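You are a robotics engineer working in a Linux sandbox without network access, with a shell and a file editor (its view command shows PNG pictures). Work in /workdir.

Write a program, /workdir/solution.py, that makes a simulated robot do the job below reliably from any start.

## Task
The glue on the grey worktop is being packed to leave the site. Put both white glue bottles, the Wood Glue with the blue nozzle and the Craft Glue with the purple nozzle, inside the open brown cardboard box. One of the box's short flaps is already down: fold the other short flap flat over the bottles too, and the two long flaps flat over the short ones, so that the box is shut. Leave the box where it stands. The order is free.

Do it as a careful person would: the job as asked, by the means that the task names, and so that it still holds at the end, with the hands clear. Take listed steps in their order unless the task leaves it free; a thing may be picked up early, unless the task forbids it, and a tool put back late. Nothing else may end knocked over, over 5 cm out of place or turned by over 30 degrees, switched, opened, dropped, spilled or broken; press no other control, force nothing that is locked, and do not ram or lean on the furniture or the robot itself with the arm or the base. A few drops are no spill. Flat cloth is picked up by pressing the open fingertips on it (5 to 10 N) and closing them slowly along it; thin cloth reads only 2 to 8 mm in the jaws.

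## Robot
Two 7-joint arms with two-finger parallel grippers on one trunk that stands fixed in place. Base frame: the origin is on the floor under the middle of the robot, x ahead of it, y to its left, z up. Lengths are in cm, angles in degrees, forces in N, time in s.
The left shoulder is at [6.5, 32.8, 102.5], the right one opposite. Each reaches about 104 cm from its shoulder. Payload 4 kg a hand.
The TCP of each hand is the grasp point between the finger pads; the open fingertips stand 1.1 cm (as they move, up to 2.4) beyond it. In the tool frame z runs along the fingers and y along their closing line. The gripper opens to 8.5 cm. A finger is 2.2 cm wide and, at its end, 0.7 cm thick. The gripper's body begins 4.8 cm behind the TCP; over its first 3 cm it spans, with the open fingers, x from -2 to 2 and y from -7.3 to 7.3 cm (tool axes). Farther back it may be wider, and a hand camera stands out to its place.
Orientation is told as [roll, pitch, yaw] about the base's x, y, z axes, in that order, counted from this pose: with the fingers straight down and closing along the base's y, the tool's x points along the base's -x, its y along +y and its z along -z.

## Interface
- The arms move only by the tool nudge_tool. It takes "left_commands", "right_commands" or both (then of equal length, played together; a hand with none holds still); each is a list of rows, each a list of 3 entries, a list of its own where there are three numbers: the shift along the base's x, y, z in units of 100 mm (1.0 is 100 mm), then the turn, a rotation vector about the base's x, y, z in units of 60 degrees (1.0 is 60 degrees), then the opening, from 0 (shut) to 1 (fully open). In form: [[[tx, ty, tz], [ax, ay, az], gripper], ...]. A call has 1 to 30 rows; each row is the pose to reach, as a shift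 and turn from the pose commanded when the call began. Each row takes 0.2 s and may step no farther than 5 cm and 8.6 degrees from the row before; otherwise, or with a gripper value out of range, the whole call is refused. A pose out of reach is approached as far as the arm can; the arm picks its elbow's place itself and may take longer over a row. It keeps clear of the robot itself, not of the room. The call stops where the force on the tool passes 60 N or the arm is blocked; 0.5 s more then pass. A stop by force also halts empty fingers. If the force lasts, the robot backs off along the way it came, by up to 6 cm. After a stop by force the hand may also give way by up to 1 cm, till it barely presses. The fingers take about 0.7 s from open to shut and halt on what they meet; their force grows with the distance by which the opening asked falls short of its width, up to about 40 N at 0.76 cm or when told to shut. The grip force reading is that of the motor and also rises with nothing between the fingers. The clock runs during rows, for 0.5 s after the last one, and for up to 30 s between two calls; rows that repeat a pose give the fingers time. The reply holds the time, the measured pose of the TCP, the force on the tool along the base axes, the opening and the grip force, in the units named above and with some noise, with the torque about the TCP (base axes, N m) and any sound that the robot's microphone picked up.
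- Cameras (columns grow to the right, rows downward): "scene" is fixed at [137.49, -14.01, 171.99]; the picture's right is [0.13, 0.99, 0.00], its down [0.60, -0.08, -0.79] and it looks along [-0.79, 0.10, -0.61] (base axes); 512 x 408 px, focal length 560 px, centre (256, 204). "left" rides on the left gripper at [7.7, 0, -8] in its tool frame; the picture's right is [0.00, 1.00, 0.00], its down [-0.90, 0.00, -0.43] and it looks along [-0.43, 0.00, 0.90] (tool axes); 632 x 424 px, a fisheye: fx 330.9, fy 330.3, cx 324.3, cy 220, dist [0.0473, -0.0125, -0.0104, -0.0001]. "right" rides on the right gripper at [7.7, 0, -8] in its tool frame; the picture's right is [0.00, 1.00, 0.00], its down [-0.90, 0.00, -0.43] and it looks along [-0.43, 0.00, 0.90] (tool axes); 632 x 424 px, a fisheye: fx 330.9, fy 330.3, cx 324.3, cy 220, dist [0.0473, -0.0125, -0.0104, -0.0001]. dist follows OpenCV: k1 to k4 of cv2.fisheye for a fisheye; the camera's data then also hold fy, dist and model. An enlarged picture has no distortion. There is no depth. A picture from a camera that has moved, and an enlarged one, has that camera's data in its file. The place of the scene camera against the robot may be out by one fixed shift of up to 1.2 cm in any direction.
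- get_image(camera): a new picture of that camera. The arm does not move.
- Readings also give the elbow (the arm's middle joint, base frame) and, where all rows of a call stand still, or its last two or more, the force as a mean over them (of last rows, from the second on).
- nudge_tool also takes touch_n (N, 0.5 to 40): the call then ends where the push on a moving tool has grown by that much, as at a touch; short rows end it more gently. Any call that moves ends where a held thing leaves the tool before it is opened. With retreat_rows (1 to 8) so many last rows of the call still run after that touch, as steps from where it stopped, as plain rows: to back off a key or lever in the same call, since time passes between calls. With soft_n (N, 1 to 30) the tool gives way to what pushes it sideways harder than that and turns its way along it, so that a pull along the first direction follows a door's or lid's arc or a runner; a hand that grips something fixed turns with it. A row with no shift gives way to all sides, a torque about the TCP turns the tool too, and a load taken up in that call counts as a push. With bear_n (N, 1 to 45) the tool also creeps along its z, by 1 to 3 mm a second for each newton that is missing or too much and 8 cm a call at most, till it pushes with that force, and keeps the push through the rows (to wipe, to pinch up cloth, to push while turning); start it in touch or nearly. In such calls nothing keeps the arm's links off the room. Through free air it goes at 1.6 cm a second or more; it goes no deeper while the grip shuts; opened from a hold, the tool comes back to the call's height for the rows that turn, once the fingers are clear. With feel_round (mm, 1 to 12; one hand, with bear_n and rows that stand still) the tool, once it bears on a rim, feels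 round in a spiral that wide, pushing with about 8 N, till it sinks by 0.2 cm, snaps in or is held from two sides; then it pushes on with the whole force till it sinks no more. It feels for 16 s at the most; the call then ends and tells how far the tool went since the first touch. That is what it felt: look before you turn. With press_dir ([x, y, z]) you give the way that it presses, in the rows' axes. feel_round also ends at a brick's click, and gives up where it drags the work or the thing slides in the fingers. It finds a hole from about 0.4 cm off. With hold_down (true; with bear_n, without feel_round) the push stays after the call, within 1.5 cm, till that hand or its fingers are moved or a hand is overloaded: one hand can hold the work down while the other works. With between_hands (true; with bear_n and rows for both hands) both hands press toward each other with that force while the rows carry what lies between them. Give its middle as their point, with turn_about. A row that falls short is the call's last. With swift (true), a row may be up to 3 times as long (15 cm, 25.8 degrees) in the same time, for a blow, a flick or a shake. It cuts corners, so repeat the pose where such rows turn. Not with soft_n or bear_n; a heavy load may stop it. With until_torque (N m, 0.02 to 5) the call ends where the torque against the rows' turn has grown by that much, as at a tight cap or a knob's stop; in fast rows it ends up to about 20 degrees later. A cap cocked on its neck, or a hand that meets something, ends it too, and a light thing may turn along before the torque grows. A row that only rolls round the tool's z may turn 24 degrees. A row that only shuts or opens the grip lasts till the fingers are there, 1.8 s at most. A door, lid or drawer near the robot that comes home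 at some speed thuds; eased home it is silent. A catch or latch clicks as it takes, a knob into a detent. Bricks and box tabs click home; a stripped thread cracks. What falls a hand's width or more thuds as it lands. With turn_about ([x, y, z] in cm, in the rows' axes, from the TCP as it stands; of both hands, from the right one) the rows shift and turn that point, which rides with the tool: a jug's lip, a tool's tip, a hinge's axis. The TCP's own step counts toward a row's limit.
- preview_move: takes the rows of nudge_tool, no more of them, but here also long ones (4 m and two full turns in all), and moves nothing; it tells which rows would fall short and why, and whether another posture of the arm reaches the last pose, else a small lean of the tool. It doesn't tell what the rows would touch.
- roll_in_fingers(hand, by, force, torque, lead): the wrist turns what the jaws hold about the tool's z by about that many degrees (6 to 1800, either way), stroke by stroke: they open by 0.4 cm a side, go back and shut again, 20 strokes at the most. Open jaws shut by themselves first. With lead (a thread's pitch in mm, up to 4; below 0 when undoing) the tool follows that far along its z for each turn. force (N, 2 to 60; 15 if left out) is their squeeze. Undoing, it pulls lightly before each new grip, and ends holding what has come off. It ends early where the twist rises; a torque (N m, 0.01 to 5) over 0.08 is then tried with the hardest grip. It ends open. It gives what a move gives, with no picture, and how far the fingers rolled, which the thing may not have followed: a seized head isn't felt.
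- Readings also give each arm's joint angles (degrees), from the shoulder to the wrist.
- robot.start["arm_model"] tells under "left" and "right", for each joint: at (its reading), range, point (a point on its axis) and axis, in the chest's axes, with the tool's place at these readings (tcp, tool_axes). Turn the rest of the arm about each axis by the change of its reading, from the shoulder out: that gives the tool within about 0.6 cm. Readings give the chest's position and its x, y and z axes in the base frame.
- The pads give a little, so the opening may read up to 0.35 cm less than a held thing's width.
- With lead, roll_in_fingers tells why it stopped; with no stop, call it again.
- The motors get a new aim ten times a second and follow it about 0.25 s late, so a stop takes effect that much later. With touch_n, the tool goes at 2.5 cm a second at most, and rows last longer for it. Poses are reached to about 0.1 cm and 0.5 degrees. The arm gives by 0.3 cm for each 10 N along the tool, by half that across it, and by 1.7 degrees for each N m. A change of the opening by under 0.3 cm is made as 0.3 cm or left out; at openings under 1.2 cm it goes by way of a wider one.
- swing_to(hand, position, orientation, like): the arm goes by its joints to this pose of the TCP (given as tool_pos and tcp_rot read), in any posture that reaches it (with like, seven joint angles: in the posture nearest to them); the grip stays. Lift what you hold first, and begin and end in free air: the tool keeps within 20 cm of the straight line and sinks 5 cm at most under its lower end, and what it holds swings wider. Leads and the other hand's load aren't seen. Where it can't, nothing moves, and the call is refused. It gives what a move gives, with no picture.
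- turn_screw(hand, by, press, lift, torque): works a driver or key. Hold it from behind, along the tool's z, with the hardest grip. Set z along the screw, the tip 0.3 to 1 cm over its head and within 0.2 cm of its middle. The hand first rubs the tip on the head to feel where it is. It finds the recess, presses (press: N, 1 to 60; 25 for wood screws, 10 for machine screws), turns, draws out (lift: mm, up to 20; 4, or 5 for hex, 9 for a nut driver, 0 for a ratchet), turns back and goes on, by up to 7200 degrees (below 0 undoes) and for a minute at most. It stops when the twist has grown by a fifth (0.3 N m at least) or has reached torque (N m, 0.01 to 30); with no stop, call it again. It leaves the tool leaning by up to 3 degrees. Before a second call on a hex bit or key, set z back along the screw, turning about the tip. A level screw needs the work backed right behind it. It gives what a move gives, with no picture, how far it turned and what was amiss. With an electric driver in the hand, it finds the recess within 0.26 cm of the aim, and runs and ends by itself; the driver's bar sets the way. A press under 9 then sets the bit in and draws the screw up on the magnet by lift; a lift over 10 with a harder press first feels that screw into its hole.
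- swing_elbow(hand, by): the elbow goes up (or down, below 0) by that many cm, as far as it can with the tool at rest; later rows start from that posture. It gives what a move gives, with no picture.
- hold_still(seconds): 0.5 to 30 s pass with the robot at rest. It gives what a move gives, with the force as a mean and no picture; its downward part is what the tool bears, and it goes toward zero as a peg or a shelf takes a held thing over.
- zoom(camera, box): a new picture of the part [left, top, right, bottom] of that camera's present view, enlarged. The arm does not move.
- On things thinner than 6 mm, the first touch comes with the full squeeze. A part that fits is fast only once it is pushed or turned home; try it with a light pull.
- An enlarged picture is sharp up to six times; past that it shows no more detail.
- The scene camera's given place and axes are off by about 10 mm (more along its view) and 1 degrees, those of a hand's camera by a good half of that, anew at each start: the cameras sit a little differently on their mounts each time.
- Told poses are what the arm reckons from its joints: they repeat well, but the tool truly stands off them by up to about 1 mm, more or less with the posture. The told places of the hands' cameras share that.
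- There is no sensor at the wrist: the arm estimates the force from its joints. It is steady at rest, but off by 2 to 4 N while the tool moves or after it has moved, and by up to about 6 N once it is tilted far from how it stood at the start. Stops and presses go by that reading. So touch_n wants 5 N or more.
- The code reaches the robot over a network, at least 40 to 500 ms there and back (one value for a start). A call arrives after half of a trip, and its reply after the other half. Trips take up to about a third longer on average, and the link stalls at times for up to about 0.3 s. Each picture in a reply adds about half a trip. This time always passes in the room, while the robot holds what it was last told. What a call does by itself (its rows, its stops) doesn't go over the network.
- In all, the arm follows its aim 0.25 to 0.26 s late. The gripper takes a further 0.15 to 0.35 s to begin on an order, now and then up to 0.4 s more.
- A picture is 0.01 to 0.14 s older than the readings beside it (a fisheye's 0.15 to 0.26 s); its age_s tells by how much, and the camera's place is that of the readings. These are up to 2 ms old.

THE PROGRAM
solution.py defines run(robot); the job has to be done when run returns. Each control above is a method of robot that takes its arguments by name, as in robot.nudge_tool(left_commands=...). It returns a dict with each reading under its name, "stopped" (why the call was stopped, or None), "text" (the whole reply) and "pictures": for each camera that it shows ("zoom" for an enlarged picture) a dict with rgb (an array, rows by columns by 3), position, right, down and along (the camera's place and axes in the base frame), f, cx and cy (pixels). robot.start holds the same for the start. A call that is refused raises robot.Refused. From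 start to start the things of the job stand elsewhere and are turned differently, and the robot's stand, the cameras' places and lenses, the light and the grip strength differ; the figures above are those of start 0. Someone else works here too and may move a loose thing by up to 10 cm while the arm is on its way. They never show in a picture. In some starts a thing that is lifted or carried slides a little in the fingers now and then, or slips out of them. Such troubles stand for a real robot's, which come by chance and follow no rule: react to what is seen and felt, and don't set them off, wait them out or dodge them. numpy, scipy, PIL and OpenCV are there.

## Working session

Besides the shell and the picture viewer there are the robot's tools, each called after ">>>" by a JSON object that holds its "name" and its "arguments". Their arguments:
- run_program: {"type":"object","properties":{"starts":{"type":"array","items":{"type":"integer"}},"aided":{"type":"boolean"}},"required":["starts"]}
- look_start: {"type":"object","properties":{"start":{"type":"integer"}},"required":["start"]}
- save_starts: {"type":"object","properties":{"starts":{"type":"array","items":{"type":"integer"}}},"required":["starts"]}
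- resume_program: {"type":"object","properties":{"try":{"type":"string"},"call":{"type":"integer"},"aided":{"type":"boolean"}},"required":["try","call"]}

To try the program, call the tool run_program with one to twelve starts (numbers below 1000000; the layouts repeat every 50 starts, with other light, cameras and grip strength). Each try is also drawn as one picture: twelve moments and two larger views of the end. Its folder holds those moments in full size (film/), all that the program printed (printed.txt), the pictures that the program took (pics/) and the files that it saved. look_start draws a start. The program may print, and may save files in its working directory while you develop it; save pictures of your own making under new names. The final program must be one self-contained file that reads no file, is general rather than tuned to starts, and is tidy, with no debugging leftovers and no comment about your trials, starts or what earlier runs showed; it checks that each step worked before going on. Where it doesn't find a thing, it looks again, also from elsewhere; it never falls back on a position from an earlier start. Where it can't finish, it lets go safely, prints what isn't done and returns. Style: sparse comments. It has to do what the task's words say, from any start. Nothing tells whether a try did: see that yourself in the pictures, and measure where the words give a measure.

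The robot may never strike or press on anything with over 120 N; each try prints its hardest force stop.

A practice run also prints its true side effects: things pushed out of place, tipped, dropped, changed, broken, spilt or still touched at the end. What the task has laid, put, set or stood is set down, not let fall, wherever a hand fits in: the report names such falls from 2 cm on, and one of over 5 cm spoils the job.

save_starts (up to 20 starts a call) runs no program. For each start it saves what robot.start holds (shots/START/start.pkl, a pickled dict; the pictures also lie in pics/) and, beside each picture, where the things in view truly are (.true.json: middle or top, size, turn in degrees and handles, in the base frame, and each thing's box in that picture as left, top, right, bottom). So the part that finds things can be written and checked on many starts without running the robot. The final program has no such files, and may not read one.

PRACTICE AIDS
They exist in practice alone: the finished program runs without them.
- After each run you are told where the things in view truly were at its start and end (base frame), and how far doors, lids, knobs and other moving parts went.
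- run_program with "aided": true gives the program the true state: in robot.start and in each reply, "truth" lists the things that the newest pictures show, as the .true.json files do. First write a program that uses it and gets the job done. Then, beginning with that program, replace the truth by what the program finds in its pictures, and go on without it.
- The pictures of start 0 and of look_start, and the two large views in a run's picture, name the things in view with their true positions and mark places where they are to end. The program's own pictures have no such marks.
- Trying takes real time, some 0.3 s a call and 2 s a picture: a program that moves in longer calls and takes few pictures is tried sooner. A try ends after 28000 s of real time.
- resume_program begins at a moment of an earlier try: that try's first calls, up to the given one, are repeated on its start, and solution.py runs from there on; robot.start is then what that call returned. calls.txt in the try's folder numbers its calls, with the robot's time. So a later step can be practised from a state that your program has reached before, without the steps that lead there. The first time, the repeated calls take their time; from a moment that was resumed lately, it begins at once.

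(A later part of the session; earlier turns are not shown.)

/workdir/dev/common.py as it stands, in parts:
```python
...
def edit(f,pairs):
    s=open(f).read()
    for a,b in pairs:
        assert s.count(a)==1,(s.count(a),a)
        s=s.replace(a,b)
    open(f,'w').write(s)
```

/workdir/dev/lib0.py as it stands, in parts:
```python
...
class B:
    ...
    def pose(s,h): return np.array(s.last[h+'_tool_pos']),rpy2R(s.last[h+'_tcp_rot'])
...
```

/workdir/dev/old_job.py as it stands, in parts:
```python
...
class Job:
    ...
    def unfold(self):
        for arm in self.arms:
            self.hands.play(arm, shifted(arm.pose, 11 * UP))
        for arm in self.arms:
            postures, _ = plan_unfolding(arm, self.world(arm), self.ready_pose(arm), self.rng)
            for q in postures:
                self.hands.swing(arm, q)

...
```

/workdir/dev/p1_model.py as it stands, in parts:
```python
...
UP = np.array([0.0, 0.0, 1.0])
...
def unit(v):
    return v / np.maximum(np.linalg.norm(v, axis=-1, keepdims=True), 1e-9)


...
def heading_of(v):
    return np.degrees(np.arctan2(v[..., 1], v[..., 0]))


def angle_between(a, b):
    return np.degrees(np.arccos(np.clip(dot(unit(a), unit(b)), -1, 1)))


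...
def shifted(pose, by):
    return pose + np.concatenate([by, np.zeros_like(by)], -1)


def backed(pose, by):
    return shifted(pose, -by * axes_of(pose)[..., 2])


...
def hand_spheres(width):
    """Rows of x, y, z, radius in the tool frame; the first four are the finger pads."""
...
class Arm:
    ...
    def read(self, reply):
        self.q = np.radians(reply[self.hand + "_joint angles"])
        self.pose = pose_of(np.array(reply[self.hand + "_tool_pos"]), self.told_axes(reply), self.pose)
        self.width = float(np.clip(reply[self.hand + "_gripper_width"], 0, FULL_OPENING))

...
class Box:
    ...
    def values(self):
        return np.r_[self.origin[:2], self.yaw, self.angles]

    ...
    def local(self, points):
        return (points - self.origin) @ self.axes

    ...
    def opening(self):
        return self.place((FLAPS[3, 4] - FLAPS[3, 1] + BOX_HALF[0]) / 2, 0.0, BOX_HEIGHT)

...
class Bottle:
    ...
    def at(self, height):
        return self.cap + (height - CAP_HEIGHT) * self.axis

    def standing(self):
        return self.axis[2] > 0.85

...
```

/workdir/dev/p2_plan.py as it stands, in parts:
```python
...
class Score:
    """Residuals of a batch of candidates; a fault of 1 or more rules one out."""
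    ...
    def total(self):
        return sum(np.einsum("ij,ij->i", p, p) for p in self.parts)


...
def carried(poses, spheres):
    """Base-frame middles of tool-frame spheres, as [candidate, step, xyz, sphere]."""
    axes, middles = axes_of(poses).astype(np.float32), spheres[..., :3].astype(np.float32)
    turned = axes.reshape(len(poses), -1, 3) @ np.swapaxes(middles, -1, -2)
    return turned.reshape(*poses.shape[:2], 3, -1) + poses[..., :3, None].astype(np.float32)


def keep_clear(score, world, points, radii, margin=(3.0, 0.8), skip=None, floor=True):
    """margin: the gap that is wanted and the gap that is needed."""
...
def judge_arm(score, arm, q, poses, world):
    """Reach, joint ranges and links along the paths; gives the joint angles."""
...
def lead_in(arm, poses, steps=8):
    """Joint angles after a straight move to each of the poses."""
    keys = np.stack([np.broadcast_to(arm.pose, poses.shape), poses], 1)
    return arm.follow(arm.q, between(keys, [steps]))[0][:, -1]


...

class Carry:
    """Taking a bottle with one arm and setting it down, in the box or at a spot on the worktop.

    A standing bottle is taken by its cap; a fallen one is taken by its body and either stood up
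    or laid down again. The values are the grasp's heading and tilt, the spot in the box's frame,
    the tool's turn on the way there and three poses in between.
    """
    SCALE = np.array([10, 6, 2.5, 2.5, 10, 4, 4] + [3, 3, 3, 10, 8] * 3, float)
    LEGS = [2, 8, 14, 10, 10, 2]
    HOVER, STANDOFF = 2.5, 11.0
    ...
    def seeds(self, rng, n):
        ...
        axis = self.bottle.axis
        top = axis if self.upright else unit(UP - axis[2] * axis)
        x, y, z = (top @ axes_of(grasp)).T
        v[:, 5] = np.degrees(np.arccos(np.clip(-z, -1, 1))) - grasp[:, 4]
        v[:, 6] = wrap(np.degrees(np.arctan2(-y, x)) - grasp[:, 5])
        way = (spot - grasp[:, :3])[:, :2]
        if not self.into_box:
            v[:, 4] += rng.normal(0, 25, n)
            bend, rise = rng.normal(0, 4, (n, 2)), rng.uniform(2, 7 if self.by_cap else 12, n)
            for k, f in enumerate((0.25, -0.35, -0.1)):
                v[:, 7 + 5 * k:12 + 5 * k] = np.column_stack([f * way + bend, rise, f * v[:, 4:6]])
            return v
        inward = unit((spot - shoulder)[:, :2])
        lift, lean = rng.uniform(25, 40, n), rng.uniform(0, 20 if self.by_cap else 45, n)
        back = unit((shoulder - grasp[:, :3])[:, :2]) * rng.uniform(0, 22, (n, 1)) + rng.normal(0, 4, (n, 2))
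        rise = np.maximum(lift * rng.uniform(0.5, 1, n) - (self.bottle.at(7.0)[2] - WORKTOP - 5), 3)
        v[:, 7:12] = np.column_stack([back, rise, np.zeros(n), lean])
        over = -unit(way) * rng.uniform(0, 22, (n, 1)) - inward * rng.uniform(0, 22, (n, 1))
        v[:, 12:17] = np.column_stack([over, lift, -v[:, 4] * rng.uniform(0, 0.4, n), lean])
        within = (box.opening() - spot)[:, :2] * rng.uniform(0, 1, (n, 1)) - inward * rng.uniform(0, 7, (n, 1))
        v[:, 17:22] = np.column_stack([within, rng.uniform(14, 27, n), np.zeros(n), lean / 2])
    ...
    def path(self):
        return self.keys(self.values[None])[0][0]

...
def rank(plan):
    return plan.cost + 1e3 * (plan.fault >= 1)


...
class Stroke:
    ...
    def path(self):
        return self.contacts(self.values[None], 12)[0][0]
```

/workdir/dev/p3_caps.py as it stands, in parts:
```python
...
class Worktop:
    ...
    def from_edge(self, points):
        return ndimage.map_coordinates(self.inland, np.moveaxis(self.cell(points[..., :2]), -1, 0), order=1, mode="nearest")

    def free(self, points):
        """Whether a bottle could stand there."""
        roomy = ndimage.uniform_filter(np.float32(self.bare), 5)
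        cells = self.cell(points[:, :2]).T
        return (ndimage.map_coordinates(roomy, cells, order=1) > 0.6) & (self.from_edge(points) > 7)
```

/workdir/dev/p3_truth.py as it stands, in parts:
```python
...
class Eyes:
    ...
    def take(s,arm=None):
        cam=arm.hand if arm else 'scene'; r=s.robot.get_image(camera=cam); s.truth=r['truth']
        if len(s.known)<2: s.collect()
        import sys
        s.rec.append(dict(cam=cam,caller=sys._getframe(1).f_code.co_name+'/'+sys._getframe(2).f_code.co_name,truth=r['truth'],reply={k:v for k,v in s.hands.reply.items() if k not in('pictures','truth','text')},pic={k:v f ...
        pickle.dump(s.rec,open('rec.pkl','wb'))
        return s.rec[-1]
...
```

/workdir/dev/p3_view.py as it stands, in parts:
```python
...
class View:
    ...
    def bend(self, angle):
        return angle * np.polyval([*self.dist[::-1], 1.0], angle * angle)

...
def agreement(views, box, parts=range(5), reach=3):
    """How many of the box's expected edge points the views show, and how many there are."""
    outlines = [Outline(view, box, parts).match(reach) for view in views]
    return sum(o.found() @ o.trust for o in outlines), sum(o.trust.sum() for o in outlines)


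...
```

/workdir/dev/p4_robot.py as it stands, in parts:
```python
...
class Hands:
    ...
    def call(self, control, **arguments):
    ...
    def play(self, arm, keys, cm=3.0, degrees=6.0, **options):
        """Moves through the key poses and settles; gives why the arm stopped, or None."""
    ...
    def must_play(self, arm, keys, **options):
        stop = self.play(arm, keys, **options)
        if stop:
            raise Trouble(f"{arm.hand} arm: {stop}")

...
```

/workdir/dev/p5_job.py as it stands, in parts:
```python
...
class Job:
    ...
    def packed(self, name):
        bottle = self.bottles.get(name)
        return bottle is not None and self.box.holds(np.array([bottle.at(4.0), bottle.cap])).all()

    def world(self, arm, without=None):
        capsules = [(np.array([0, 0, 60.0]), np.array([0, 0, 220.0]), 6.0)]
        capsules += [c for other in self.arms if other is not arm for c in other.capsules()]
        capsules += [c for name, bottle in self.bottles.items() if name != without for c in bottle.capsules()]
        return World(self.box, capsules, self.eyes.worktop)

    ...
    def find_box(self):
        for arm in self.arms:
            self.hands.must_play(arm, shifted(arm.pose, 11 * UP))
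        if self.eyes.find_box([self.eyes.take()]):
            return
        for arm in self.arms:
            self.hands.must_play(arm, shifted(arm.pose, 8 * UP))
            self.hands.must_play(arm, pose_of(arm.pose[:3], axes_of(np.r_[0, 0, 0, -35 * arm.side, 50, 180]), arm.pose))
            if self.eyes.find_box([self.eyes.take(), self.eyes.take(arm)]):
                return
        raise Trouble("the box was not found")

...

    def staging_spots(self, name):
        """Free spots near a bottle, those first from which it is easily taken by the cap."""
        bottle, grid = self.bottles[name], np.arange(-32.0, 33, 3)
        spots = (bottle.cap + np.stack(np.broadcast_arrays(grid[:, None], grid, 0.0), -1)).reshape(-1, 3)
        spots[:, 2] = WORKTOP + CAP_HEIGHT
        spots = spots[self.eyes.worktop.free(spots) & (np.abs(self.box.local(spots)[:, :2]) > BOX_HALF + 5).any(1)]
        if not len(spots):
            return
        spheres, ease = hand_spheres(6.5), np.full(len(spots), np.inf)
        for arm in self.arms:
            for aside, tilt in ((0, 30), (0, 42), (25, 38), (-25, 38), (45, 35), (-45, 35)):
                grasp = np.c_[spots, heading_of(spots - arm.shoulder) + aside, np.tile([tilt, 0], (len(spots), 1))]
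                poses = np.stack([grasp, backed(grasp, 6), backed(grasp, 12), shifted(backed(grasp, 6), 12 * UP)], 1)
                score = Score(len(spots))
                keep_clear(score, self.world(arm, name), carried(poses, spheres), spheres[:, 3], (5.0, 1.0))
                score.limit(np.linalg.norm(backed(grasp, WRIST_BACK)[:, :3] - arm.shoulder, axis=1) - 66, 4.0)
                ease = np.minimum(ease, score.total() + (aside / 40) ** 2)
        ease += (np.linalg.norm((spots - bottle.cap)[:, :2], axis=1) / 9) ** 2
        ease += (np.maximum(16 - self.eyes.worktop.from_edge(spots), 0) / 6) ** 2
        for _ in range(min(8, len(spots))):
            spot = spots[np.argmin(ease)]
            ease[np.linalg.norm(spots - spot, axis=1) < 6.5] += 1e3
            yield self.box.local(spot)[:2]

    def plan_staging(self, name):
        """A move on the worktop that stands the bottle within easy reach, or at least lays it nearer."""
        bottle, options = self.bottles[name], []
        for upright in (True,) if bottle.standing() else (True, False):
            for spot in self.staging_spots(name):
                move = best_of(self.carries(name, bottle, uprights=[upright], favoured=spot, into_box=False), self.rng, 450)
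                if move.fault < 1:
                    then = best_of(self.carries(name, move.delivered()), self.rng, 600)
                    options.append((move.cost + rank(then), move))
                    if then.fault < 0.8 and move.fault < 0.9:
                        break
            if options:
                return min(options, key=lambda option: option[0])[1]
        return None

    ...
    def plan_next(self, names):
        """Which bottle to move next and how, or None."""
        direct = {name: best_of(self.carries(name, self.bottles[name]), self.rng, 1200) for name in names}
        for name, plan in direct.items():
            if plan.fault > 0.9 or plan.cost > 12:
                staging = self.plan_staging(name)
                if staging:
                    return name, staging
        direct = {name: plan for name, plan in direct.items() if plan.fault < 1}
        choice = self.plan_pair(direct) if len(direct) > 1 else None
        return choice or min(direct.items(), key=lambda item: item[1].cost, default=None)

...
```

View /tmp/m.png

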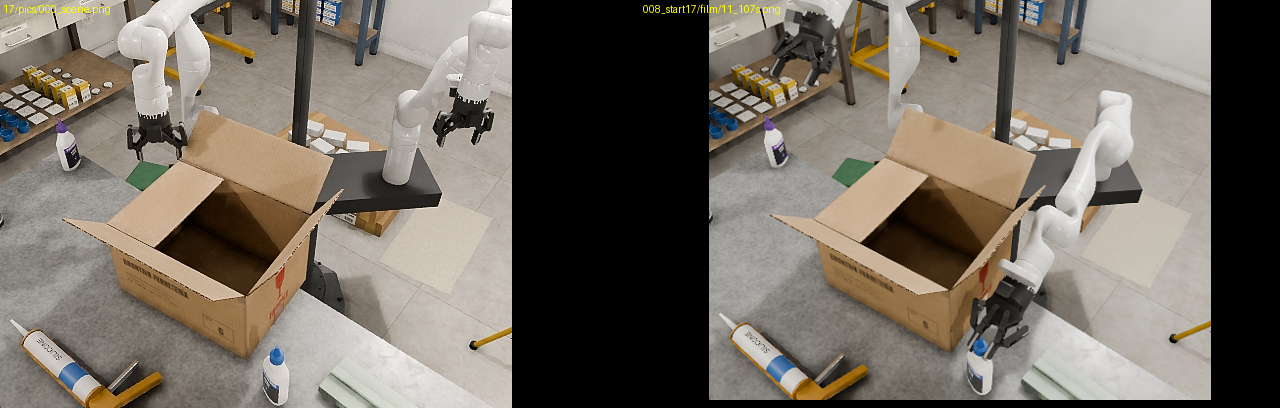

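```bash
cd /workdir/dev; python - <<'EOF'
from common import edit
s=open('p5_job.py').read()
a=s.index('    def staging_spots'); b=s.index('    def plan_staging')
s=s[:a]+'''    def staging_spots(self, name):
        """Free spots from which a bottle is easily taken to the box, the nearest and easiest first."""
        bottle, box, worktop = self.bottles[name], self.box, self.eyes.worktop
        grid = np.arange(-100.0, 101, 3)
        spots = np.stack(np.broadcast_arrays(grid[:, None], grid, WORKTOP + CAP_HEIGHT), -1).reshape(-1, 3)
        spots = spots[worktop.free(spots) & (np.abs(box.local(spots)[:, :2]) > BOX_HALF + 5).any(1)]
        reaches = [np.linalg.norm(box.opening() - arm.shoulder) for arm in self.arms]
        effort = np.full(len(spots), np.inf)
        for arm, reach in zip(self.arms, reaches):
            near = np.linalg.norm(spots - arm.shoulder, axis=1) < 90
            if reach < min(reaches) + 12 and near.any():
                effort[near] = np.minimum(effort[near], grasp_effort(arm, self.world(arm, name), spots[near]))
        effort += np.linalg.norm((spots - bottle.cap)[:, :2], axis=1) / 5
        effort += (np.maximum(16 - worktop.from_edge(spots), 0) / 6) ** 2
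        for _ in range(8):
            if np.isfinite(effort).any():
                spot = spots[np.argmin(effort)]
                effort[np.linalg.norm(spots - spot, axis=1) < 6.5] = np.inf
                yield box.local(spot)[:2]

'''+s[b:]
open('p5_job.py','w').write(s)
edit('p5_job.py',[('''            self.hands.must_play(arm, shifted(arm.pose, 11 * UP))
''','''            self.hands.play(arm, shifted(arm.pose, 11 * UP))
'''),
('''    def plan_staging(self, name):
        """A move on the worktop that stands the bottle within easy reach, or at least lays it nearer."""
''','''    def plan_staging(self, name, direct):
        """A move on the worktop that stands the bottle within easier reach, or at least lays it nearer."""
'''),
('''                    options.append((move.cost + rank(then), move))
''','''                    if rank(then) < rank(direct) - 3:
                        options.append((move.cost + rank(then), move))
'''),
('staging = self.plan_staging(name)','staging = self.plan_staging(name, plan)'),
])
edit('p2_plan.py',[('''class Carry:
''','''def grasp_effort(arm, world, caps):
    """How hard it would be for the arm to take a standing bottle at each of these places."""
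    spheres, efforts = hand_spheres(6.5), []
    for aside, tilt in ((0, 30), (0, 42), (25, 38), (-25, 38), (45, 35), (-45, 35)):
        grasp = np.c_[caps, heading_of(caps - arm.shoulder) + aside, np.tile([tilt, 0], (len(caps), 1))]
        poses = np.stack([backed(grasp, 12), backed(grasp, 6), grasp, shifted(backed(grasp, 6), 12 * UP)], 1)
        score = Score(len(caps))
        keep_clear(score, world, carried(poses, spheres), spheres[:, 3], (5.0, 1.0))
        judge_arm(score, arm, lead_in(arm, poses[:, 0]), poses, world)
        efforts.append(score.total() + (aside / 40) ** 2)
    return np.min(efforts, 0)


class Carry:
'''),
('''rng.uniform(2, 7 if self.by_cap else 12, n)
''','''rng.uniform(2, 7 if self.by_cap else 12, n)
            over_the_box = rng.random(n) < 0.3
            rise[over_the_box] += 33
            bend[over_the_box] -= unit((spot - shoulder)[over_the_box, :2]) * 12
''')])
EOF
(NOSHUT=1 timeout 560 python mock.py 0 17 > /tmp/d1.txt 2>&1 &  timeout 560 python mock.py 0 25 29 44 19 38 > /tmp/d2.txt 2>&1; wait); cat /tmp/d1.txt /tmp/d2.txt
```

```text
17 FAIL 184s/66 Cr:2/0.16 T[no way found for the Wood Glue] Wl:STAGE17/0.81 T[left arm: no clear way back] T[left arm: no clear way back] T[left arm: no clear way back] T[left arm: no clear way back]
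25 ok 221s/21 Wl:3/0.42 Cl:8/0.49 f0 f1 f2
29 ok 262s/27 Wl:STAGE1/0.70 Wl:3/0.32 Cr:3/0.54 f0 f1 f2
44 ok 239s/30 Wl:STAGE1/0.55 Wl:3/0.68 Cr:3/0.32 f0 f1 f2
19 ok 253s/35 Wl:STAGE0/0.29 Wl:4/0.51 Cl:4/0.81 f0 f1 f2r>-90:5/0.70
38 ok 244s/29 Cr:STAGE1/0.50 Wl:2/0.69 Cr:3/0.37 f0 f2 f1
```

```bash
cd /workdir/dev; cat > debug.py <<'EOF'


# ======== development only
import pickle,time,sys,traceback
np.set_printoptions(precision=1,suppress=True,linewidth=250)
D=dict(t=0,truth={},rec=[],job=None,T0=time.time(),brief=[]); LOG=open('log.txt','w')
def log(*a,brief=False):
    s=' '.join(('%.2f'%x if isinstance(x,(float,np.floating)) else str(x)) for x in a); LOG.write('[%.0f] %s\n'%(D['t'],s)); LOG.flush()
    if brief: D['brief'].append(s)
def tb(b):
    T=[t for t in D.get('T',[]) if t['name']=='glue bottle']
    if not T or b is None: return ''
    t=min(T,key=lambda t:np.linalg.norm(t['centre']-b.at(8.75))); return 'err%s tilt%s/%.0f yaw%s/%.0f'%(b.at(8.75)-t['centre'],t.get('tilt'),angle_between(b.axis,UP),t.get('yaw'),heading_of(b.axis))
def bs(b): return 'None' if b is None else '%s%s'%(b.cap,'' if b.axis[2]>.999 else (b.axis*100).round().astype(int))
def wrap_(owner,name,after=None,before=None):
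    f=getattr(owner,name) if owner else globals()[name]
    def w(*a,**k):
        if before: before(*a,**k)
        r=f(*a,**k)
        if after: after(r,*a,**k)
        return r
    setattr(owner,name,w) if owner else globals().__setitem__(name,w)
def on_call(r,s,control,**k):
    D['t']=r['time_s']; D['n']=D.get('n',0)+1
    if control=='get_image':
        cam=k['camera']; D['T']=r.get('truth',[]); J=D['job']; f=sys._getframe(4); names=[]
        while f and len(names)<3:
            if f.f_code.co_name not in('w','<listcomp>','take'): names.append(f.f_code.co_name)
            f=f.f_back
        D['rec'].append(dict(cam=cam,caller='/'.join(names),truth=D['T'],reply={a:b for a,b in r.items() if a not in('pictures','truth','text')},pic={a:b for a,b in r['pictures'][cam].items() if a!='rgb'},
            box=J.box and J.box.values(),mounts={c:m.copy() for c,m in J.eyes.mounts.items()},bottles={n:(b.cap,b.axis) for n,b in J.bottles.items()}))
        pickle.dump(D['rec'],open('rec.pkl','wb'))
    if r['stopped'] and not('as much as was asked' in r['stopped'] and k.get('touch_n')==5): log('STOP',r['stopped'][:110],'call',D['n'],brief=True)
wrap_(Hands,'call',on_call)
wrap_(Hands,'play',lambda r,s,arm,keys,**k: r=='it fell short' and log('SHORT',arm.pose,np.atleast_2d(keys)[-1],np.degrees(arm.q),brief=True))
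wrap_(Hands,'lower',lambda r,s,arm,h,b: log(' lowered to',arm.pose[2]-h,'w',arm.width))
wrap_(Hands,'grip',lambda r,s,arm,w: w==0 and log(' grip',arm.width,'call',D['n']))
wrap_(Trouble,'__init__',lambda r,s,m: log('TROUBLE',m,'call',D.get('n'),brief=True))
def boxerr(box):
    T=D.get('T',[]); b=[t for t in T if t['name']=='cardboard box']
    return '' if not b or box is None else 'true %s %s %s'%(b[0]['centre'][:2],b[0]['yaw'],[t['now'] for t in T if 'flap' in t['name']])
wrap_(Eyes,'find_box',lambda r,s,v: log('find_box',r,s.box and s.box.values(),boxerr(s.box)))
wrap_(Eyes,'calibrate',lambda r,s,v: log('calibrate',r,s.box.values(),boxerr(s.box),[round(float(f/(e+.01)),2) for f,e in(agreement([x],s.box) for x in v)],brief=not r))
wrap_(Eyes,'follow_box',lambda r,s,v: (not r or np.any(D['b0']!=s.box.values())) and log('BOX' if not r else 'box',len(v),D['b0'],'>',s.box.values(),boxerr(s.box),brief=not r),lambda s,v: D.__setitem__('b0',s.box.values()))
wrap_(None,'sightings',lambda r,n,v,box: log('  sight',n[0],len(v),'pic',len(D['rec']),' '.join('%.1f%s'%(s,bs(b)) for s,b in r[:3]),tb(r[0][1]) if r else ''))
wrap_(None,'held_bottle',lambda r,n,v,box,e,c: log('  held','None' if r is None else r.cap-e.cap,tb(r),'exp',tb(e)))
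wrap_(Job,'locate',lambda r,s,n: log('located',n,r,bs(s.bottles.get(n)),brief=not r or not s.bottles[n].standing()))
wrap_(Job,'glance',lambda r,s,n,arm,e: r is None and log('GONE',n[0],bs(e),'pic',len(D['rec']),brief=True))
wrap_(Job,'fetch',lambda r,s,n,p: log('left',n[0],bs(s.bottles.get(n)),'packed',s.packed(n)),
      lambda s,n,p: (log('%s%s%s%s:%.0f/%.2f'%(n[0],p.arm.hand[0],'' if p.by_cap else '-up' if p.upright else '-lie','' if p.into_box else '-STAGE',p.cost,p.fault),brief=True),log(' keys','call',D['n'],str(p.path().round().astype(int)).replace('\n',''))))
wrap_(Job,'push',None,lambda s,p: (log('f%d%s%s>%.0f:%.2f'%(p.flap,p.arm.hand[0],'*'*abs(p.finger),p.last,p.fault),brief=True),log(' call',D['n'],p.values[:5])))
wrap_(Job,'__init__',lambda r,s,robot: D.__setitem__('job',s))
_run=run
def run(robot):
    try: _run(robot)
    except Exception: log(traceback.format_exc(),brief=True)
    print('%.0fs/%.0fs'%(D['t'],time.time()-D['T0']),' | '.join(D['brief']))
EOF
cat > build.sh <<'EOF'
#!/bin/bash
cd /workdir/dev; cat p1_model.py p2_plan.py p3_view.py p3_caps.py p4_robot.py p5_job.py "$@" > ../solution.py; python -c "import ast;ast.parse(open('/workdir/solution.py').read())"; wc -l ../solution.py
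EOF
chmod +x build.sh; ./build.sh debug.py; cd /workdir; python -c "import solution" ; rm -f log.txt
```

```text
1933 ../solution.py
```

>>> {"name": "run_program", "arguments": {"starts": [50,73,61,83], "aided": true}}

```text
start 50: the program ran to its end; ended at 3 s after 3 calls; force stops 0; side effects: none; picture: runs/011_start50/film.png
truly, at the start (base frame, cm): glue bottle middle [66.1, 27.3, 98.7], turned 105.0 degrees; cardboard box middle [74.5, 0.1, 101.3], turned -95.0 degrees; glue bottle middle [62.1, -33.9, 98.7], turned 72.0 degrees; cardboard box right flap middle [72.5, -21.9, 118.7], turned to 30.1 degrees (shut -90.0, open 60.0); cardboard box back flap middle [93.0, -1.5, 118.0], turned to 45.2 degrees (shut -90.0, open 60.0); cardboard box front flap middle [56.0, 1.7, 118.0], turned to 45.2 degrees (shut -90.0, open 60.0); cardboard box left flap middle [75.6, 11.9, 112.7], turned to -90.0 degrees (shut -90.0, open 60.0)
truly, at the end (base frame, cm): glue bottle middle [66.1, 27.3, 98.7], turned 105.0 degrees; cardboard box middle [74.5, 0.1, 101.3], turned -95.0 degrees; glue bottle middle [62.1, -33.9, 98.7], turned 72.0 degrees; cardboard box right flap middle [72.5, -21.9, 118.7], turned to 30.1 degrees (shut -90.0, open 60.0); cardboard box back flap middle [93.0, -1.5, 118.0], turned to 45.2 degrees (shut -90.0, open 60.0); cardboard box front flap middle [56.0, 1.7, 118.0], turned to 45.2 degrees (shut -90.0, open 60.0)
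truly, parts that move: cardboard box right flap turns from -90 (shut) to 60 (open) degrees: 30.1 at the start, 30.1 to 30.1 on the way, 30.1 at the end; cardboard box back flap turns from -90 (shut) to 60 (open) degrees: 45.2 at the start, 45.2 to 45.2 on the way, 45.2 at the end; cardboard box front flap turns from -90 (shut) to 60 (open) degrees: 45.2 at the start, 45.2 to 45.2 on the way, 45.2 at the end; cardboard box left flap turns from -90 (shut) to 60 (open) degrees: -90 at the start, -90 to -90 on the way, -90 at the end
3s/6s Traceback (most recent call last):
  File "solution.py", line 1931, in run
    try: _run(robot)
         ~~~~^^^^^^^
  File "solution.py", line 1872, in run
    job.work()
    ~~~~~~~~^^
  File "solution.py", line 1852, in work
    self.find_box()
    ~~~~~~~~~~~~~^^
  File "solution.py", line 1515, in find_box
    if self.eyes.find_box([self.eyes.take()]):
                           ~~~~~~~~~~~~~~^^
  File "solution.py", line 1392, in take
    picture = self.hands.call("get_image", camera=camera)["pictures"][camera]
              ~~~~~~~~~~~~~~~^^^^^^^^^^^^^^^^^^^^^^^^^^^^
  File "solution.py", line 1895, in w
    r=f(*a,**k)
  File "solution.py", line 1329, in call
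    arm.read(reply)
    ~~~~~~~~^^^^^^^
  File "solution.py", line 173, in read
    self.q = np.radians(reply[self.hand + "_joint angles"])
                        ~~~~~^^^^^^^^^^^^^^^^^^^^^^^^^^^^^
KeyError: 'left_joint angles'

start 73: the program ran to its end; ended at 4 s after 3 calls; force stops 0; side effects: none; picture: runs/011_start73/film.png
truly, at the start (base frame, cm): glue bottle middle [69.7, 19.8, 98.7], turned 2.0 degrees; cardboard box middle [78.0, 0.0, 101.3], turned 180.0 degrees; glue bottle middle [64.9, -31.4, 98.7], turned 88.0 degrees; cardboard box right flap middle [55.9, 0.0, 118.7], turned to 30.1 degrees (shut -90.0, open 60.0); cardboard box back flap middle [78.0, -18.5, 118.0], turned to 45.2 degrees (shut -90.0, open 60.0); cardboard box front flap middle [78.0, 18.5, 118.0], turned to 45.2 degrees (shut -90.0, open 60.0)
truly, at the end (base frame, cm): glue bottle middle [69.7, 19.8, 98.7], turned 2.0 degrees; cardboard box middle [78.0, 0.0, 101.3], turned 180.0 degrees; glue bottle middle [64.9, -31.4, 98.7], turned 88.0 degrees; cardboard box right flap middle [55.9, 0.0, 118.7], turned to 30.1 degrees (shut -90.0, open 60.0); cardboard box back flap middle [78.0, -18.5, 118.0], turned to 45.2 degrees (shut -90.0, open 60.0); cardboard box front flap middle [78.0, 18.5, 118.0], turned to 45.2 degrees (shut -90.0, open 60.0)
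truly, parts that move: cardboard box right flap turns from -90 (shut) to 60 (open) degrees: 30.1 at the start, 30.1 to 30.1 on the way, 30.1 at the end; cardboard box back flap turns from -90 (shut) to 60 (open) degrees: 45.2 at the start, 45.2 to 45.2 on the way, 45.2 at the end; cardboard box front flap turns from -90 (shut) to 60 (open) degrees: 45.2 at the start, 45.2 to 45.2 on the way, 45.2 at the end
3s/8s Traceback (most recent call last):
  File "solution.py", line 1931, in run
    try: _run(robot)
         ~~~~^^^^^^^
  File "solution.py", line 1872, in run
    job.work()
    ~~~~~~~~^^
  File "solution.py", line 1852, in work
    self.find_box()
    ~~~~~~~~~~~~~^^
  File "solution.py", line 1515, in find_box
    if self.eyes.find_box([self.eyes.take()]):
                           ~~~~~~~~~~~~~~^^
  File "solution.py", line 1392, in take
    picture = self.hands.call("get_image", camera=camera)["pictures"][camera]
              ~~~~~~~~~~~~~~~^^^^^^^^^^^^^^^^^^^^^^^^^^^^
  File "solution.py", line 1895, in w
    r=f(*a,**k)
  File "solution.py", line 1329, in call
    arm.read(reply)
    ~~~~~~~~^^^^^^^
  File "solution.py", line 173, in read
    self.q = np.radians(reply[self.hand + "_joint angles"])
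                        ~~~~~^^^^^^^^^^^^^^^^^^^^^^^^^^^^^
KeyError: 'left_joint angles'

start 61: the program ran to its end; ended at 3 s after 3 calls; force stops 0; side effects: none; picture: runs/011_start61/film.png
truly, at the start (base frame, cm): glue bottle middle [60.0, 48.4, 98.7], turned 87.0 degrees; cardboard box middle [68.0, 8.1, 101.3], turned 98.0 degrees; glue bottle middle [71.9, -52.7, 98.7], turned -22.0 degrees; cardboard box right flap middle [64.9, 30.0, 118.7], turned to 30.1 degrees (shut -90.0, open 60.0); cardboard box back flap middle [49.7, 5.5, 118.0], turned to 45.2 degrees (shut -90.0, open 60.0); cardboard box front flap middle [86.3, 10.7, 118.0], turned to 45.2 degrees (shut -90.0, open 60.0); cardboard box left flap middle [69.7, -3.6, 112.7], turned to -90.0 degrees (shut -90.0, open 60.0)
truly, at the end (base frame, cm): glue bottle middle [60.0, 48.4, 98.7], turned 87.0 degrees; cardboard box middle [68.0, 8.1, 101.3], turned 98.0 degrees; glue bottle middle [71.9, -52.7, 98.7], turned -22.0 degrees; cardboard box right flap middle [64.9, 30.0, 118.7], turned to 30.1 degrees (shut -90.0, open 60.0); cardboard box back flap middle [49.7, 5.5, 118.0], turned to 45.2 degrees (shut -90.0, open 60.0); cardboard box front flap middle [86.3, 10.7, 118.0], turned to 45.2 degrees (shut -90.0, open 60.0)
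truly, parts that move: cardboard box right flap turns from -90 (shut) to 60 (open) degrees: 30.1 at the start, 30.1 to 30.1 on the way, 30.1 at the end; cardboard box back flap turns from -90 (shut) to 60 (open) degrees: 45.2 at the start, 45.2 to 45.2 on the way, 45.2 at the end; cardboard box front flap turns from -90 (shut) to 60 (open) degrees: 45.2 at the start, 45.2 to 45.2 on the way, 45.2 at the end; cardboard box left flap turns from -90 (shut) to 60 (open) degrees: -90 at the start, -90 to -90 on the way, -90 at the end
3s/6s Traceback (most recent call last):
  File "solution.py", line 1931, in run
    try: _run(robot)
         ~~~~^^^^^^^
  File "solution.py", line 1872, in run
    job.work()
    ~~~~~~~~^^
  File "solution.py", line 1852, in work
    self.find_box()
    ~~~~~~~~~~~~~^^
  File "solution.py", line 1515, in find_box
    if self.eyes.find_box([self.eyes.take()]):
                           ~~~~~~~~~~~~~~^^
  File "solution.py", line 1392, in take
    picture = self.hands.call("get_image", camera=camera)["pictures"][camera]
              ~~~~~~~~~~~~~~~^^^^^^^^^^^^^^^^^^^^^^^^^^^^
  File "solution.py", line 1895, in w
    r=f(*a,**k)
  File "solution.py", line 1329, in call
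    arm.read(reply)
    ~~~~~~~~^^^^^^^
  File "solution.py", line 173, in read
    self.q = np.radians(reply[self.hand + "_joint angles"])
                        ~~~~~^^^^^^^^^^^^^^^^^^^^^^^^^^^^^
KeyError: 'left_joint angles'

start 83: the program ran to its end; ended at 4 s after 3 calls; force stops 0; side effects: none; picture: runs/011_start83/film.png
truly, at the start (base frame, cm): glue bottle middle [74.7, 54.8, 98.7], turned 153.0 degrees; cardboard box middle [75.9, 17.6, 101.3], turned -87.0 degrees; glue bottle middle [88.3, -26.0, 98.7], turned 112.0 degrees; cardboard box right flap middle [77.0, -4.5, 118.7], turned to 30.1 degrees (shut -90.0, open 60.0); cardboard box back flap middle [94.4, 18.5, 118.0], turned to 45.2 degrees (shut -90.0, open 60.0); cardboard box front flap middle [57.4, 16.7, 118.0], turned to 45.2 degrees (shut -90.0, open 60.0); cardboard box left flap middle [75.3, 29.4, 112.7], turned to -90.0 degrees (shut -90.0, open 60.0)
truly, at the end (base frame, cm): glue bottle middle [74.7, 54.8, 98.7], turned 153.0 degrees; cardboard box middle [75.9, 17.6, 101.3], turned -87.0 degrees; glue bottle middle [88.3, -26.0, 98.7], turned 112.0 degrees; cardboard box right flap middle [77.0, -4.5, 118.7], turned to 30.1 degrees (shut -90.0, open 60.0); cardboard box back flap middle [94.4, 18.5, 118.0], turned to 45.2 degrees (shut -90.0, open 60.0); cardboard box front flap middle [57.4, 16.7, 118.0], turned to 45.2 degrees (shut -90.0, open 60.0); cardboard box left flap middle [75.3, 29.4, 112.7], turned to -90.0 degrees (shut -90.0, open 60.0)
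truly, parts that move: cardboard box right flap turns from -90 (shut) to 60 (open) degrees: 30.1 at the start, 30.1 to 30.1 on the way, 30.1 at the end; cardboard box back flap turns from -90 (shut) to 60 (open) degrees: 45.2 at the start, 45.2 to 45.2 on the way, 45.2 at the end; cardboard box front flap turns from -90 (shut) to 60 (open) degrees: 45.2 at the start, 45.2 to 45.2 on the way, 45.2 at the end; cardboard box left flap turns from -90 (shut) to 60 (open) degrees: -90 at the start, -90 to -90 on the way, -90 at the end
3s/7s Traceback (most recent call last):
  File "solution.py", line 1931, in run
    try: _run(robot)
         ~~~~^^^^^^^
  File "solution.py", line 1872, in run
    job.work()
    ~~~~~~~~^^
  File "solution.py", line 1852, in work
    self.find_box()
    ~~~~~~~~~~~~~^^
  File "solution.py", line 1515, in find_box
    if self.eyes.find_box([self.eyes.take()]):
                           ~~~~~~~~~~~~~~^^
  File "solution.py", line 1392, in take
    picture = self.hands.call("get_image", camera=camera)["pictures"][camera]
              ~~~~~~~~~~~~~~~^^^^^^^^^^^^^^^^^^^^^^^^^^^^
  File "solution.py", line 1895, in w
    r=f(*a,**k)
  File "solution.py", line 1329, in call
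    arm.read(reply)
    ~~~~~~~~^^^^^^^
  File "solution.py", line 173, in read
    self.q = np.radians(reply[self.hand + "_joint angles"])
                        ~~~~~^^^^^^^^^^^^^^^^^^^^^^^^^^^^^
KeyError: 'left_joint angles'
```

```bash
cd /workdir/dev; python - <<'EOF'
from common import edit
edit('p4_robot.py',[('''        picture = self.hands.call("get_image", camera=camera)["pictures"][camera]
''','''        picture = self.hands.robot.get_image(camera=camera)["pictures"][camera]
''')])
edit('debug.py',[('''    D['t']=r['time_s']; D['n']=D.get('n',0)+1
''','''    D['t']=r.get('time_s',D['t']); D['n']=D.get('n',0)+1
    if control!='get_image': D['reply']=r
'''),('sys._getframe(4)','sys._getframe(2)'),("for a,b in r.items() if a not in('pictures'","for a,b in D['reply'].items() if a not in('pictures'"),("if r['stopped'] and","if r.get('stopped') and"),
('''_run=run
def run(robot):
''','''_run=run
class Proxy:
    def __init__(s,r): s.r=r; D['reply']=r.start
    def __getattr__(s,k): return getattr(s.r,k)
    def get_image(s,camera): r=s.r.get_image(camera=camera); on_call(r,None,'get_image',camera=camera); return r
def run(robot):
    robot=Proxy(robot)
''')])
EOF
./build.sh debug.py
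```

```text
1939 ../solution.py
```

>>> {"name": "run_program", "arguments": {"starts": [50,73,61,83], "aided": true}}

```text
start 50: the program ran to its end; ended at 320 s after 168 calls; force stops 0; side effects: none; picture: runs/012_start50/film.png
truly, at the start (base frame, cm): glue bottle middle [66.1, 27.3, 98.7], turned 105.0 degrees; cardboard box middle [74.5, 0.1, 101.3], turned -95.0 degrees; glue bottle middle [62.1, -33.9, 98.7], turned 72.0 degrees; cardboard box right flap middle [72.5, -21.9, 118.7], turned to 30.1 degrees (shut -90.0, open 60.0); cardboard box back flap middle [93.0, -1.5, 118.0], turned to 45.2 degrees (shut -90.0, open 60.0); cardboard box front flap middle [56.0, 1.7, 118.0], turned to 45.2 degrees (shut -90.0, open 60.0); cardboard box left flap middle [75.6, 11.9, 112.7], turned to -90.0 degrees (shut -90.0, open 60.0)
truly, at the end (base frame, cm): glue bottle middle [71.2, -11.3, 99.3], turned 72.0 degrees; cardboard box middle [74.5, 0.1, 101.3], turned -95.0 degrees; glue bottle middle [75.2, -0.4, 99.3], turned 114.0 degrees; cardboard box right flap middle [73.5, -11.7, 112.7], turned to -90.0 degrees (shut -90.0, open 60.0); cardboard box back flap middle [81.4, -0.4, 113.2], turned to -90.0 degrees (shut -90.0, open 60.0); cardboard box front flap middle [67.7, 0.7, 113.2], turned to -90.0 degrees (shut -90.0, open 60.0)
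truly, parts that move: cardboard box right flap turns from -90 (shut) to 60 (open) degrees: 30.1 at the start, -90 to 30.1 on the way, -90 at the end; cardboard box back flap turns from -90 (shut) to 60 (open) degrees: 45.2 at the start, -90 to 45.6 on the way, -90 at the end; cardboard box front flap turns from -90 (shut) to 60 (open) degrees: 45.2 at the start, -90 to 45.4 on the way, -90 at the end; cardboard box left flap turns from -90 (shut) to 60 (open) degrees: -90 at the start, -90 to -90 on the way, -90 at the end; sealant gun trigger slides from 0 (shut) to 28 (open) mm: -0 at the start, -0 to -0 on the way, -0 at the end; sealant gun rod slides from 0 (shut) to 135 (open) mm: 0 at the start, 0 to 0 on the way, 0 at the end
Both bottles are in the box and it is shut.
320s/851s Wl:2/0.43 | Cr:3/0.40 | STOP stopped in row 3 (right hand): the held thing left the tool; the commanded pose is now the measured one call 79 | TROUBLE the Craft Glue was gripped badly call 81 | GONE C [ 62.4 -33.9 106.5] pic 37 | Cr:3/0.41 | f0r>-90:0.01 | f2r>-90:0.02 | f1r>-90:0.78

start 73: the program ran to its end; ended at 568 s after 249 calls; force stops 0; side effects: none; picture: runs/012_start73/film.png
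truly, at the start (base frame, cm): glue bottle middle [69.7, 19.8, 98.7], turned 2.0 degrees; cardboard box middle [78.0, 0.0, 101.3], turned 180.0 degrees; glue bottle middle [64.9, -31.4, 98.7], turned 88.0 degrees; cardboard box right flap middle [55.9, 0.0, 118.7], turned to 30.1 degrees (shut -90.0, open 60.0); cardboard box back flap middle [78.0, -18.5, 118.0], turned to 45.2 degrees (shut -90.0, open 60.0); cardboard box front flap middle [78.0, 18.5, 118.0], turned to 45.2 degrees (shut -90.0, open 60.0)
truly, at the end (base frame, cm): cardboard box middle [78.0, 0.0, 101.3], turned 180.0 degrees; cardboard box right flap middle [66.2, 0.0, 112.7], turned to -90.0 degrees (shut -90.0, open 60.0); cardboard box back flap middle [78.0, -6.9, 113.2], turned to -90.0 degrees (shut -90.0, open 60.0); cardboard box front flap middle [78.0, 6.9, 113.2], turned to -90.0 degrees (shut -90.0, open 60.0)
truly, parts that move: cardboard box right flap turns from -90 (shut) to 60 (open) degrees: 30.1 at the start, -90 to 30.1 on the way, -90 at the end; cardboard box back flap turns from -90 (shut) to 60 (open) degrees: 45.2 at the start, -90 to 45.4 on the way, -90 at the end; cardboard box front flap turns from -90 (shut) to 60 (open) degrees: 45.2 at the start, -90 to 45.6 on the way, -90 at the end; cardboard box left flap turns from -90 (shut) to 60 (open) degrees: -90 at the start, -90 to -90 on the way, -90 at the end; sealant gun trigger slides from 0 (shut) to 28 (open) mm: -0 at the start, -0 to -0 on the way, -0 at the end; sealant gun rod slides from 0 (shut) to 135 (open) mm: 0 at the start, 0 to 0 on the way, 0 at the end; cordless glue gun trigger slides from 0 (shut) to 16 (open) mm: -0 at the start, -0 to -0 on the way, -0 at the end; cordless glue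 gun switch slides from 0 (shut) to 12 (open) mm: 0 at the start, 0 to 0 on the way, 0 at the end
Stopped: no way found to turn the first long flap.
Not done: the short flap is not folded flat.
550s/1665s Wl-STAGE:1/0.47 | STOP stopped in row 3 (left hand): the held thing left the tool; the commanded pose is now the measured one call 53 | TROUBLE the Wood Glue was gripped badly call 55 | GONE W [ 69.8  19.4 106.4] pic 23 | Wl-STAGE:1/0.50 | Wl:4/0.52 | STOP stopped in row 11 (left hand): the held thing left the tool; the commanded pose is now the measured one call 108 | located Wood Glue True [53.6 42.4 92.2][-93  38  -1] | Wl-up-STAGE:3/0.33 | Wl:3/0.67 | Cr:3/0.34 | f0l>-90:0.02 | f1r>-90:0.09 | f2l>-90:0.10 | f1l*>35:1.56 | TROUBLE no way found to turn the first long flap call 245 | f1r*>35:1.44 | TROUBLE no way found to turn the first long flap call 246 | f1l*>35:1.47 | TROUBLE no way found to turn the first long flap call 247 | f1l*>35:1.55 | TROUBLE no way found to turn the first long flap call 248 | f1l*>35:1.52 | TROUBLE no way found to turn the first long flap call 249

start 61: the program ran to its end; ended at 295 s after 142 calls; force stops 0; side effects: none; picture: runs/012_start61/film.png
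truly, at the start (base frame, cm): glue bottle middle [60.0, 48.4, 98.7], turned 87.0 degrees; cardboard box middle [68.0, 8.1, 101.3], turned 98.0 degrees; glue bottle middle [71.9, -52.7, 98.7], turned -22.0 degrees; cardboard box right flap middle [64.9, 30.0, 118.7], turned to 30.1 degrees (shut -90.0, open 60.0); cardboard box back flap middle [49.7, 5.5, 118.0], turned to 45.2 degrees (shut -90.0, open 60.0); cardboard box front flap middle [86.3, 10.7, 118.0], turned to 45.2 degrees (shut -90.0, open 60.0); cardboard box left flap middle [69.7, -3.6, 112.7], turned to -90.0 degrees (shut -90.0, open 60.0)
truly, at the end (base frame, cm): cardboard box middle [68.0, 8.1, 101.3], turned 98.0 degrees; cardboard box right flap middle [66.3, 19.8, 112.7], turned to -90.0 degrees (shut -90.0, open 60.0); cardboard box back flap middle [61.2, 7.1, 113.2], turned to -90.0 degrees (shut -90.0, open 60.0); cardboard box front flap middle [74.8, 9.1, 113.2], turned to -90.0 degrees (shut -90.0, open 60.0)
truly, parts that move: cardboard box right flap turns from -90 (shut) to 60 (open) degrees: 30.1 at the start, -90 to 30.1 on the way, -90 at the end; cardboard box back flap turns from -90 (shut) to 60 (open) degrees: 45.2 at the start, -90 to 45.4 on the way, -90 at the end; cardboard box front flap turns from -90 (shut) to 60 (open) degrees: 45.2 at the start, -90 to 45.5 on the way, -90 at the end; cardboard box left flap turns from -90 (shut) to 60 (open) degrees: -90 at the start, -90 to -90 on the way, -90 at the end; cordless glue gun trigger slides from 0 (shut) to 16 (open) mm: -0 at the start, -0 to -0 on the way, -0 at the end; cordless brad nailer safety nose slides from 0 (shut) to 8 (open) mm: -0 at the start, -0 to -0 on the way, -0 at the end; sealant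 gun trigger slides from 0 (shut) to 28 (open) mm: -0 at the start, -0 to -0 on the way, -0 at the end; cordless glue gun switch slides from 0 (shut) to 12 (open) mm: 0 at the start, 0 to 0 on the way, 0 at the end
Stopped: no way found to turn the first long flap.
Not done: the short flap is not folded flat.
278s/802s Wl:3/0.34 | Cr:2/0.19 | f0l>-90:0.02 | f1l>-90:0.02 | f2l>-90:0.70 | f1l*>35:1.46 | TROUBLE no way found to turn the first long flap call 138 | f1l*>35:1.51 | TROUBLE no way found to turn the first long flap call 139 | f1l*>35:1.50 | TROUBLE no way found to turn the first long flap call 140 | f1l*>35:1.50 | TROUBLE no way found to turn the first long flap call 141 | f1l*>35:1.49 | TROUBLE no way found to turn the first long flap call 142

start 83: the program ran to its end; ended at 1046 s after 618 calls; force stops 0; side effects: none; picture: runs/012_start83/film.png
truly, at the start (base frame, cm): glue bottle middle [74.7, 54.8, 98.7], turned 153.0 degrees; cardboard box middle [75.9, 17.6, 101.3], turned -87.0 degrees; glue bottle middle [88.3, -26.0, 98.7], turned 112.0 degrees; cardboard box right flap middle [77.0, -4.5, 118.7], turned to 30.1 degrees (shut -90.0, open 60.0); cardboard box back flap middle [94.4, 18.5, 118.0], turned to 45.2 degrees (shut -90.0, open 60.0); cardboard box front flap middle [57.4, 16.7, 118.0], turned to 45.2 degrees (shut -90.0, open 60.0); cardboard box left flap middle [75.3, 29.4, 112.7], turned to -90.0 degrees (shut -90.0, open 60.0)
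truly, at the end (base frame, cm): glue bottle middle [86.3, 40.1, 93.2], turned 84.0 degrees; cardboard box middle [75.9, 17.5, 101.4], turned -87.0 degrees; glue bottle middle [76.7, 11.7, 99.4], turned 159.0 degrees; cardboard box right flap middle [76.9, -4.6, 118.7], turned to 30.1 degrees (shut -90.0, open 60.0); cardboard box back flap middle [94.5, 18.3, 118.0], turned to 45.3 degrees (shut -90.0, open 60.0); cardboard box front flap middle [57.4, 16.7, 118.0], turned to 45.3 degrees (shut -90.0, open 60.0)
truly, parts that move: cardboard box right flap turns from -90 (shut) to 60 (open) degrees: 30.1 at the start, 30 to 30.1 on the way, 30.1 at the end; cardboard box back flap turns from -90 (shut) to 60 (open) degrees: 45.2 at the start, 45.2 to 45.3 on the way, 45.3 at the end; cardboard box front flap turns from -90 (shut) to 60 (open) degrees: 45.2 at the start, 45.2 to 45.3 on the way, 45.3 at the end; cardboard box left flap turns from -90 (shut) to 60 (open) degrees: -90 at the start, -90 to -90 on the way, -90 at the end; cordless brad nailer safety nose slides from 0 (shut) to 8 (open) mm: -0 at the start, -0 to -0 on the way, -0 at the end; cordless glue gun trigger slides from 0 (shut) to 16 (open) mm: -0 at the start, -0 to -0 on the way, -0 at the end; cordless glue gun switch slides from 0 (shut) to 12 (open) mm: 0 at the start, 0 to 0 on the way, 0 at the end; sealant gun rod slides from 0 (shut) to 135 (open) mm: 0 at the start, 0 to 0 on the way, 0 at the end
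Not done: the Wood Glue is not in the box; the short flap is not folded flat; the second long flap is not folded flat; the first long flap is not folded flat.
1046s/2912s Wl:2/0.57 | STOP stopped in row 6 (left hand): the held thing left the tool; the commanded pose is now the measured one call 58 | located Wood Glue True [92.3 40.1 92.1][100  -5  -5] | Cr:4/0.70 | TROUBLE no way found for the Wood Glue call 293 | located Wood Glue False [92.3 40.1 92.1][100  -5  -5]
```

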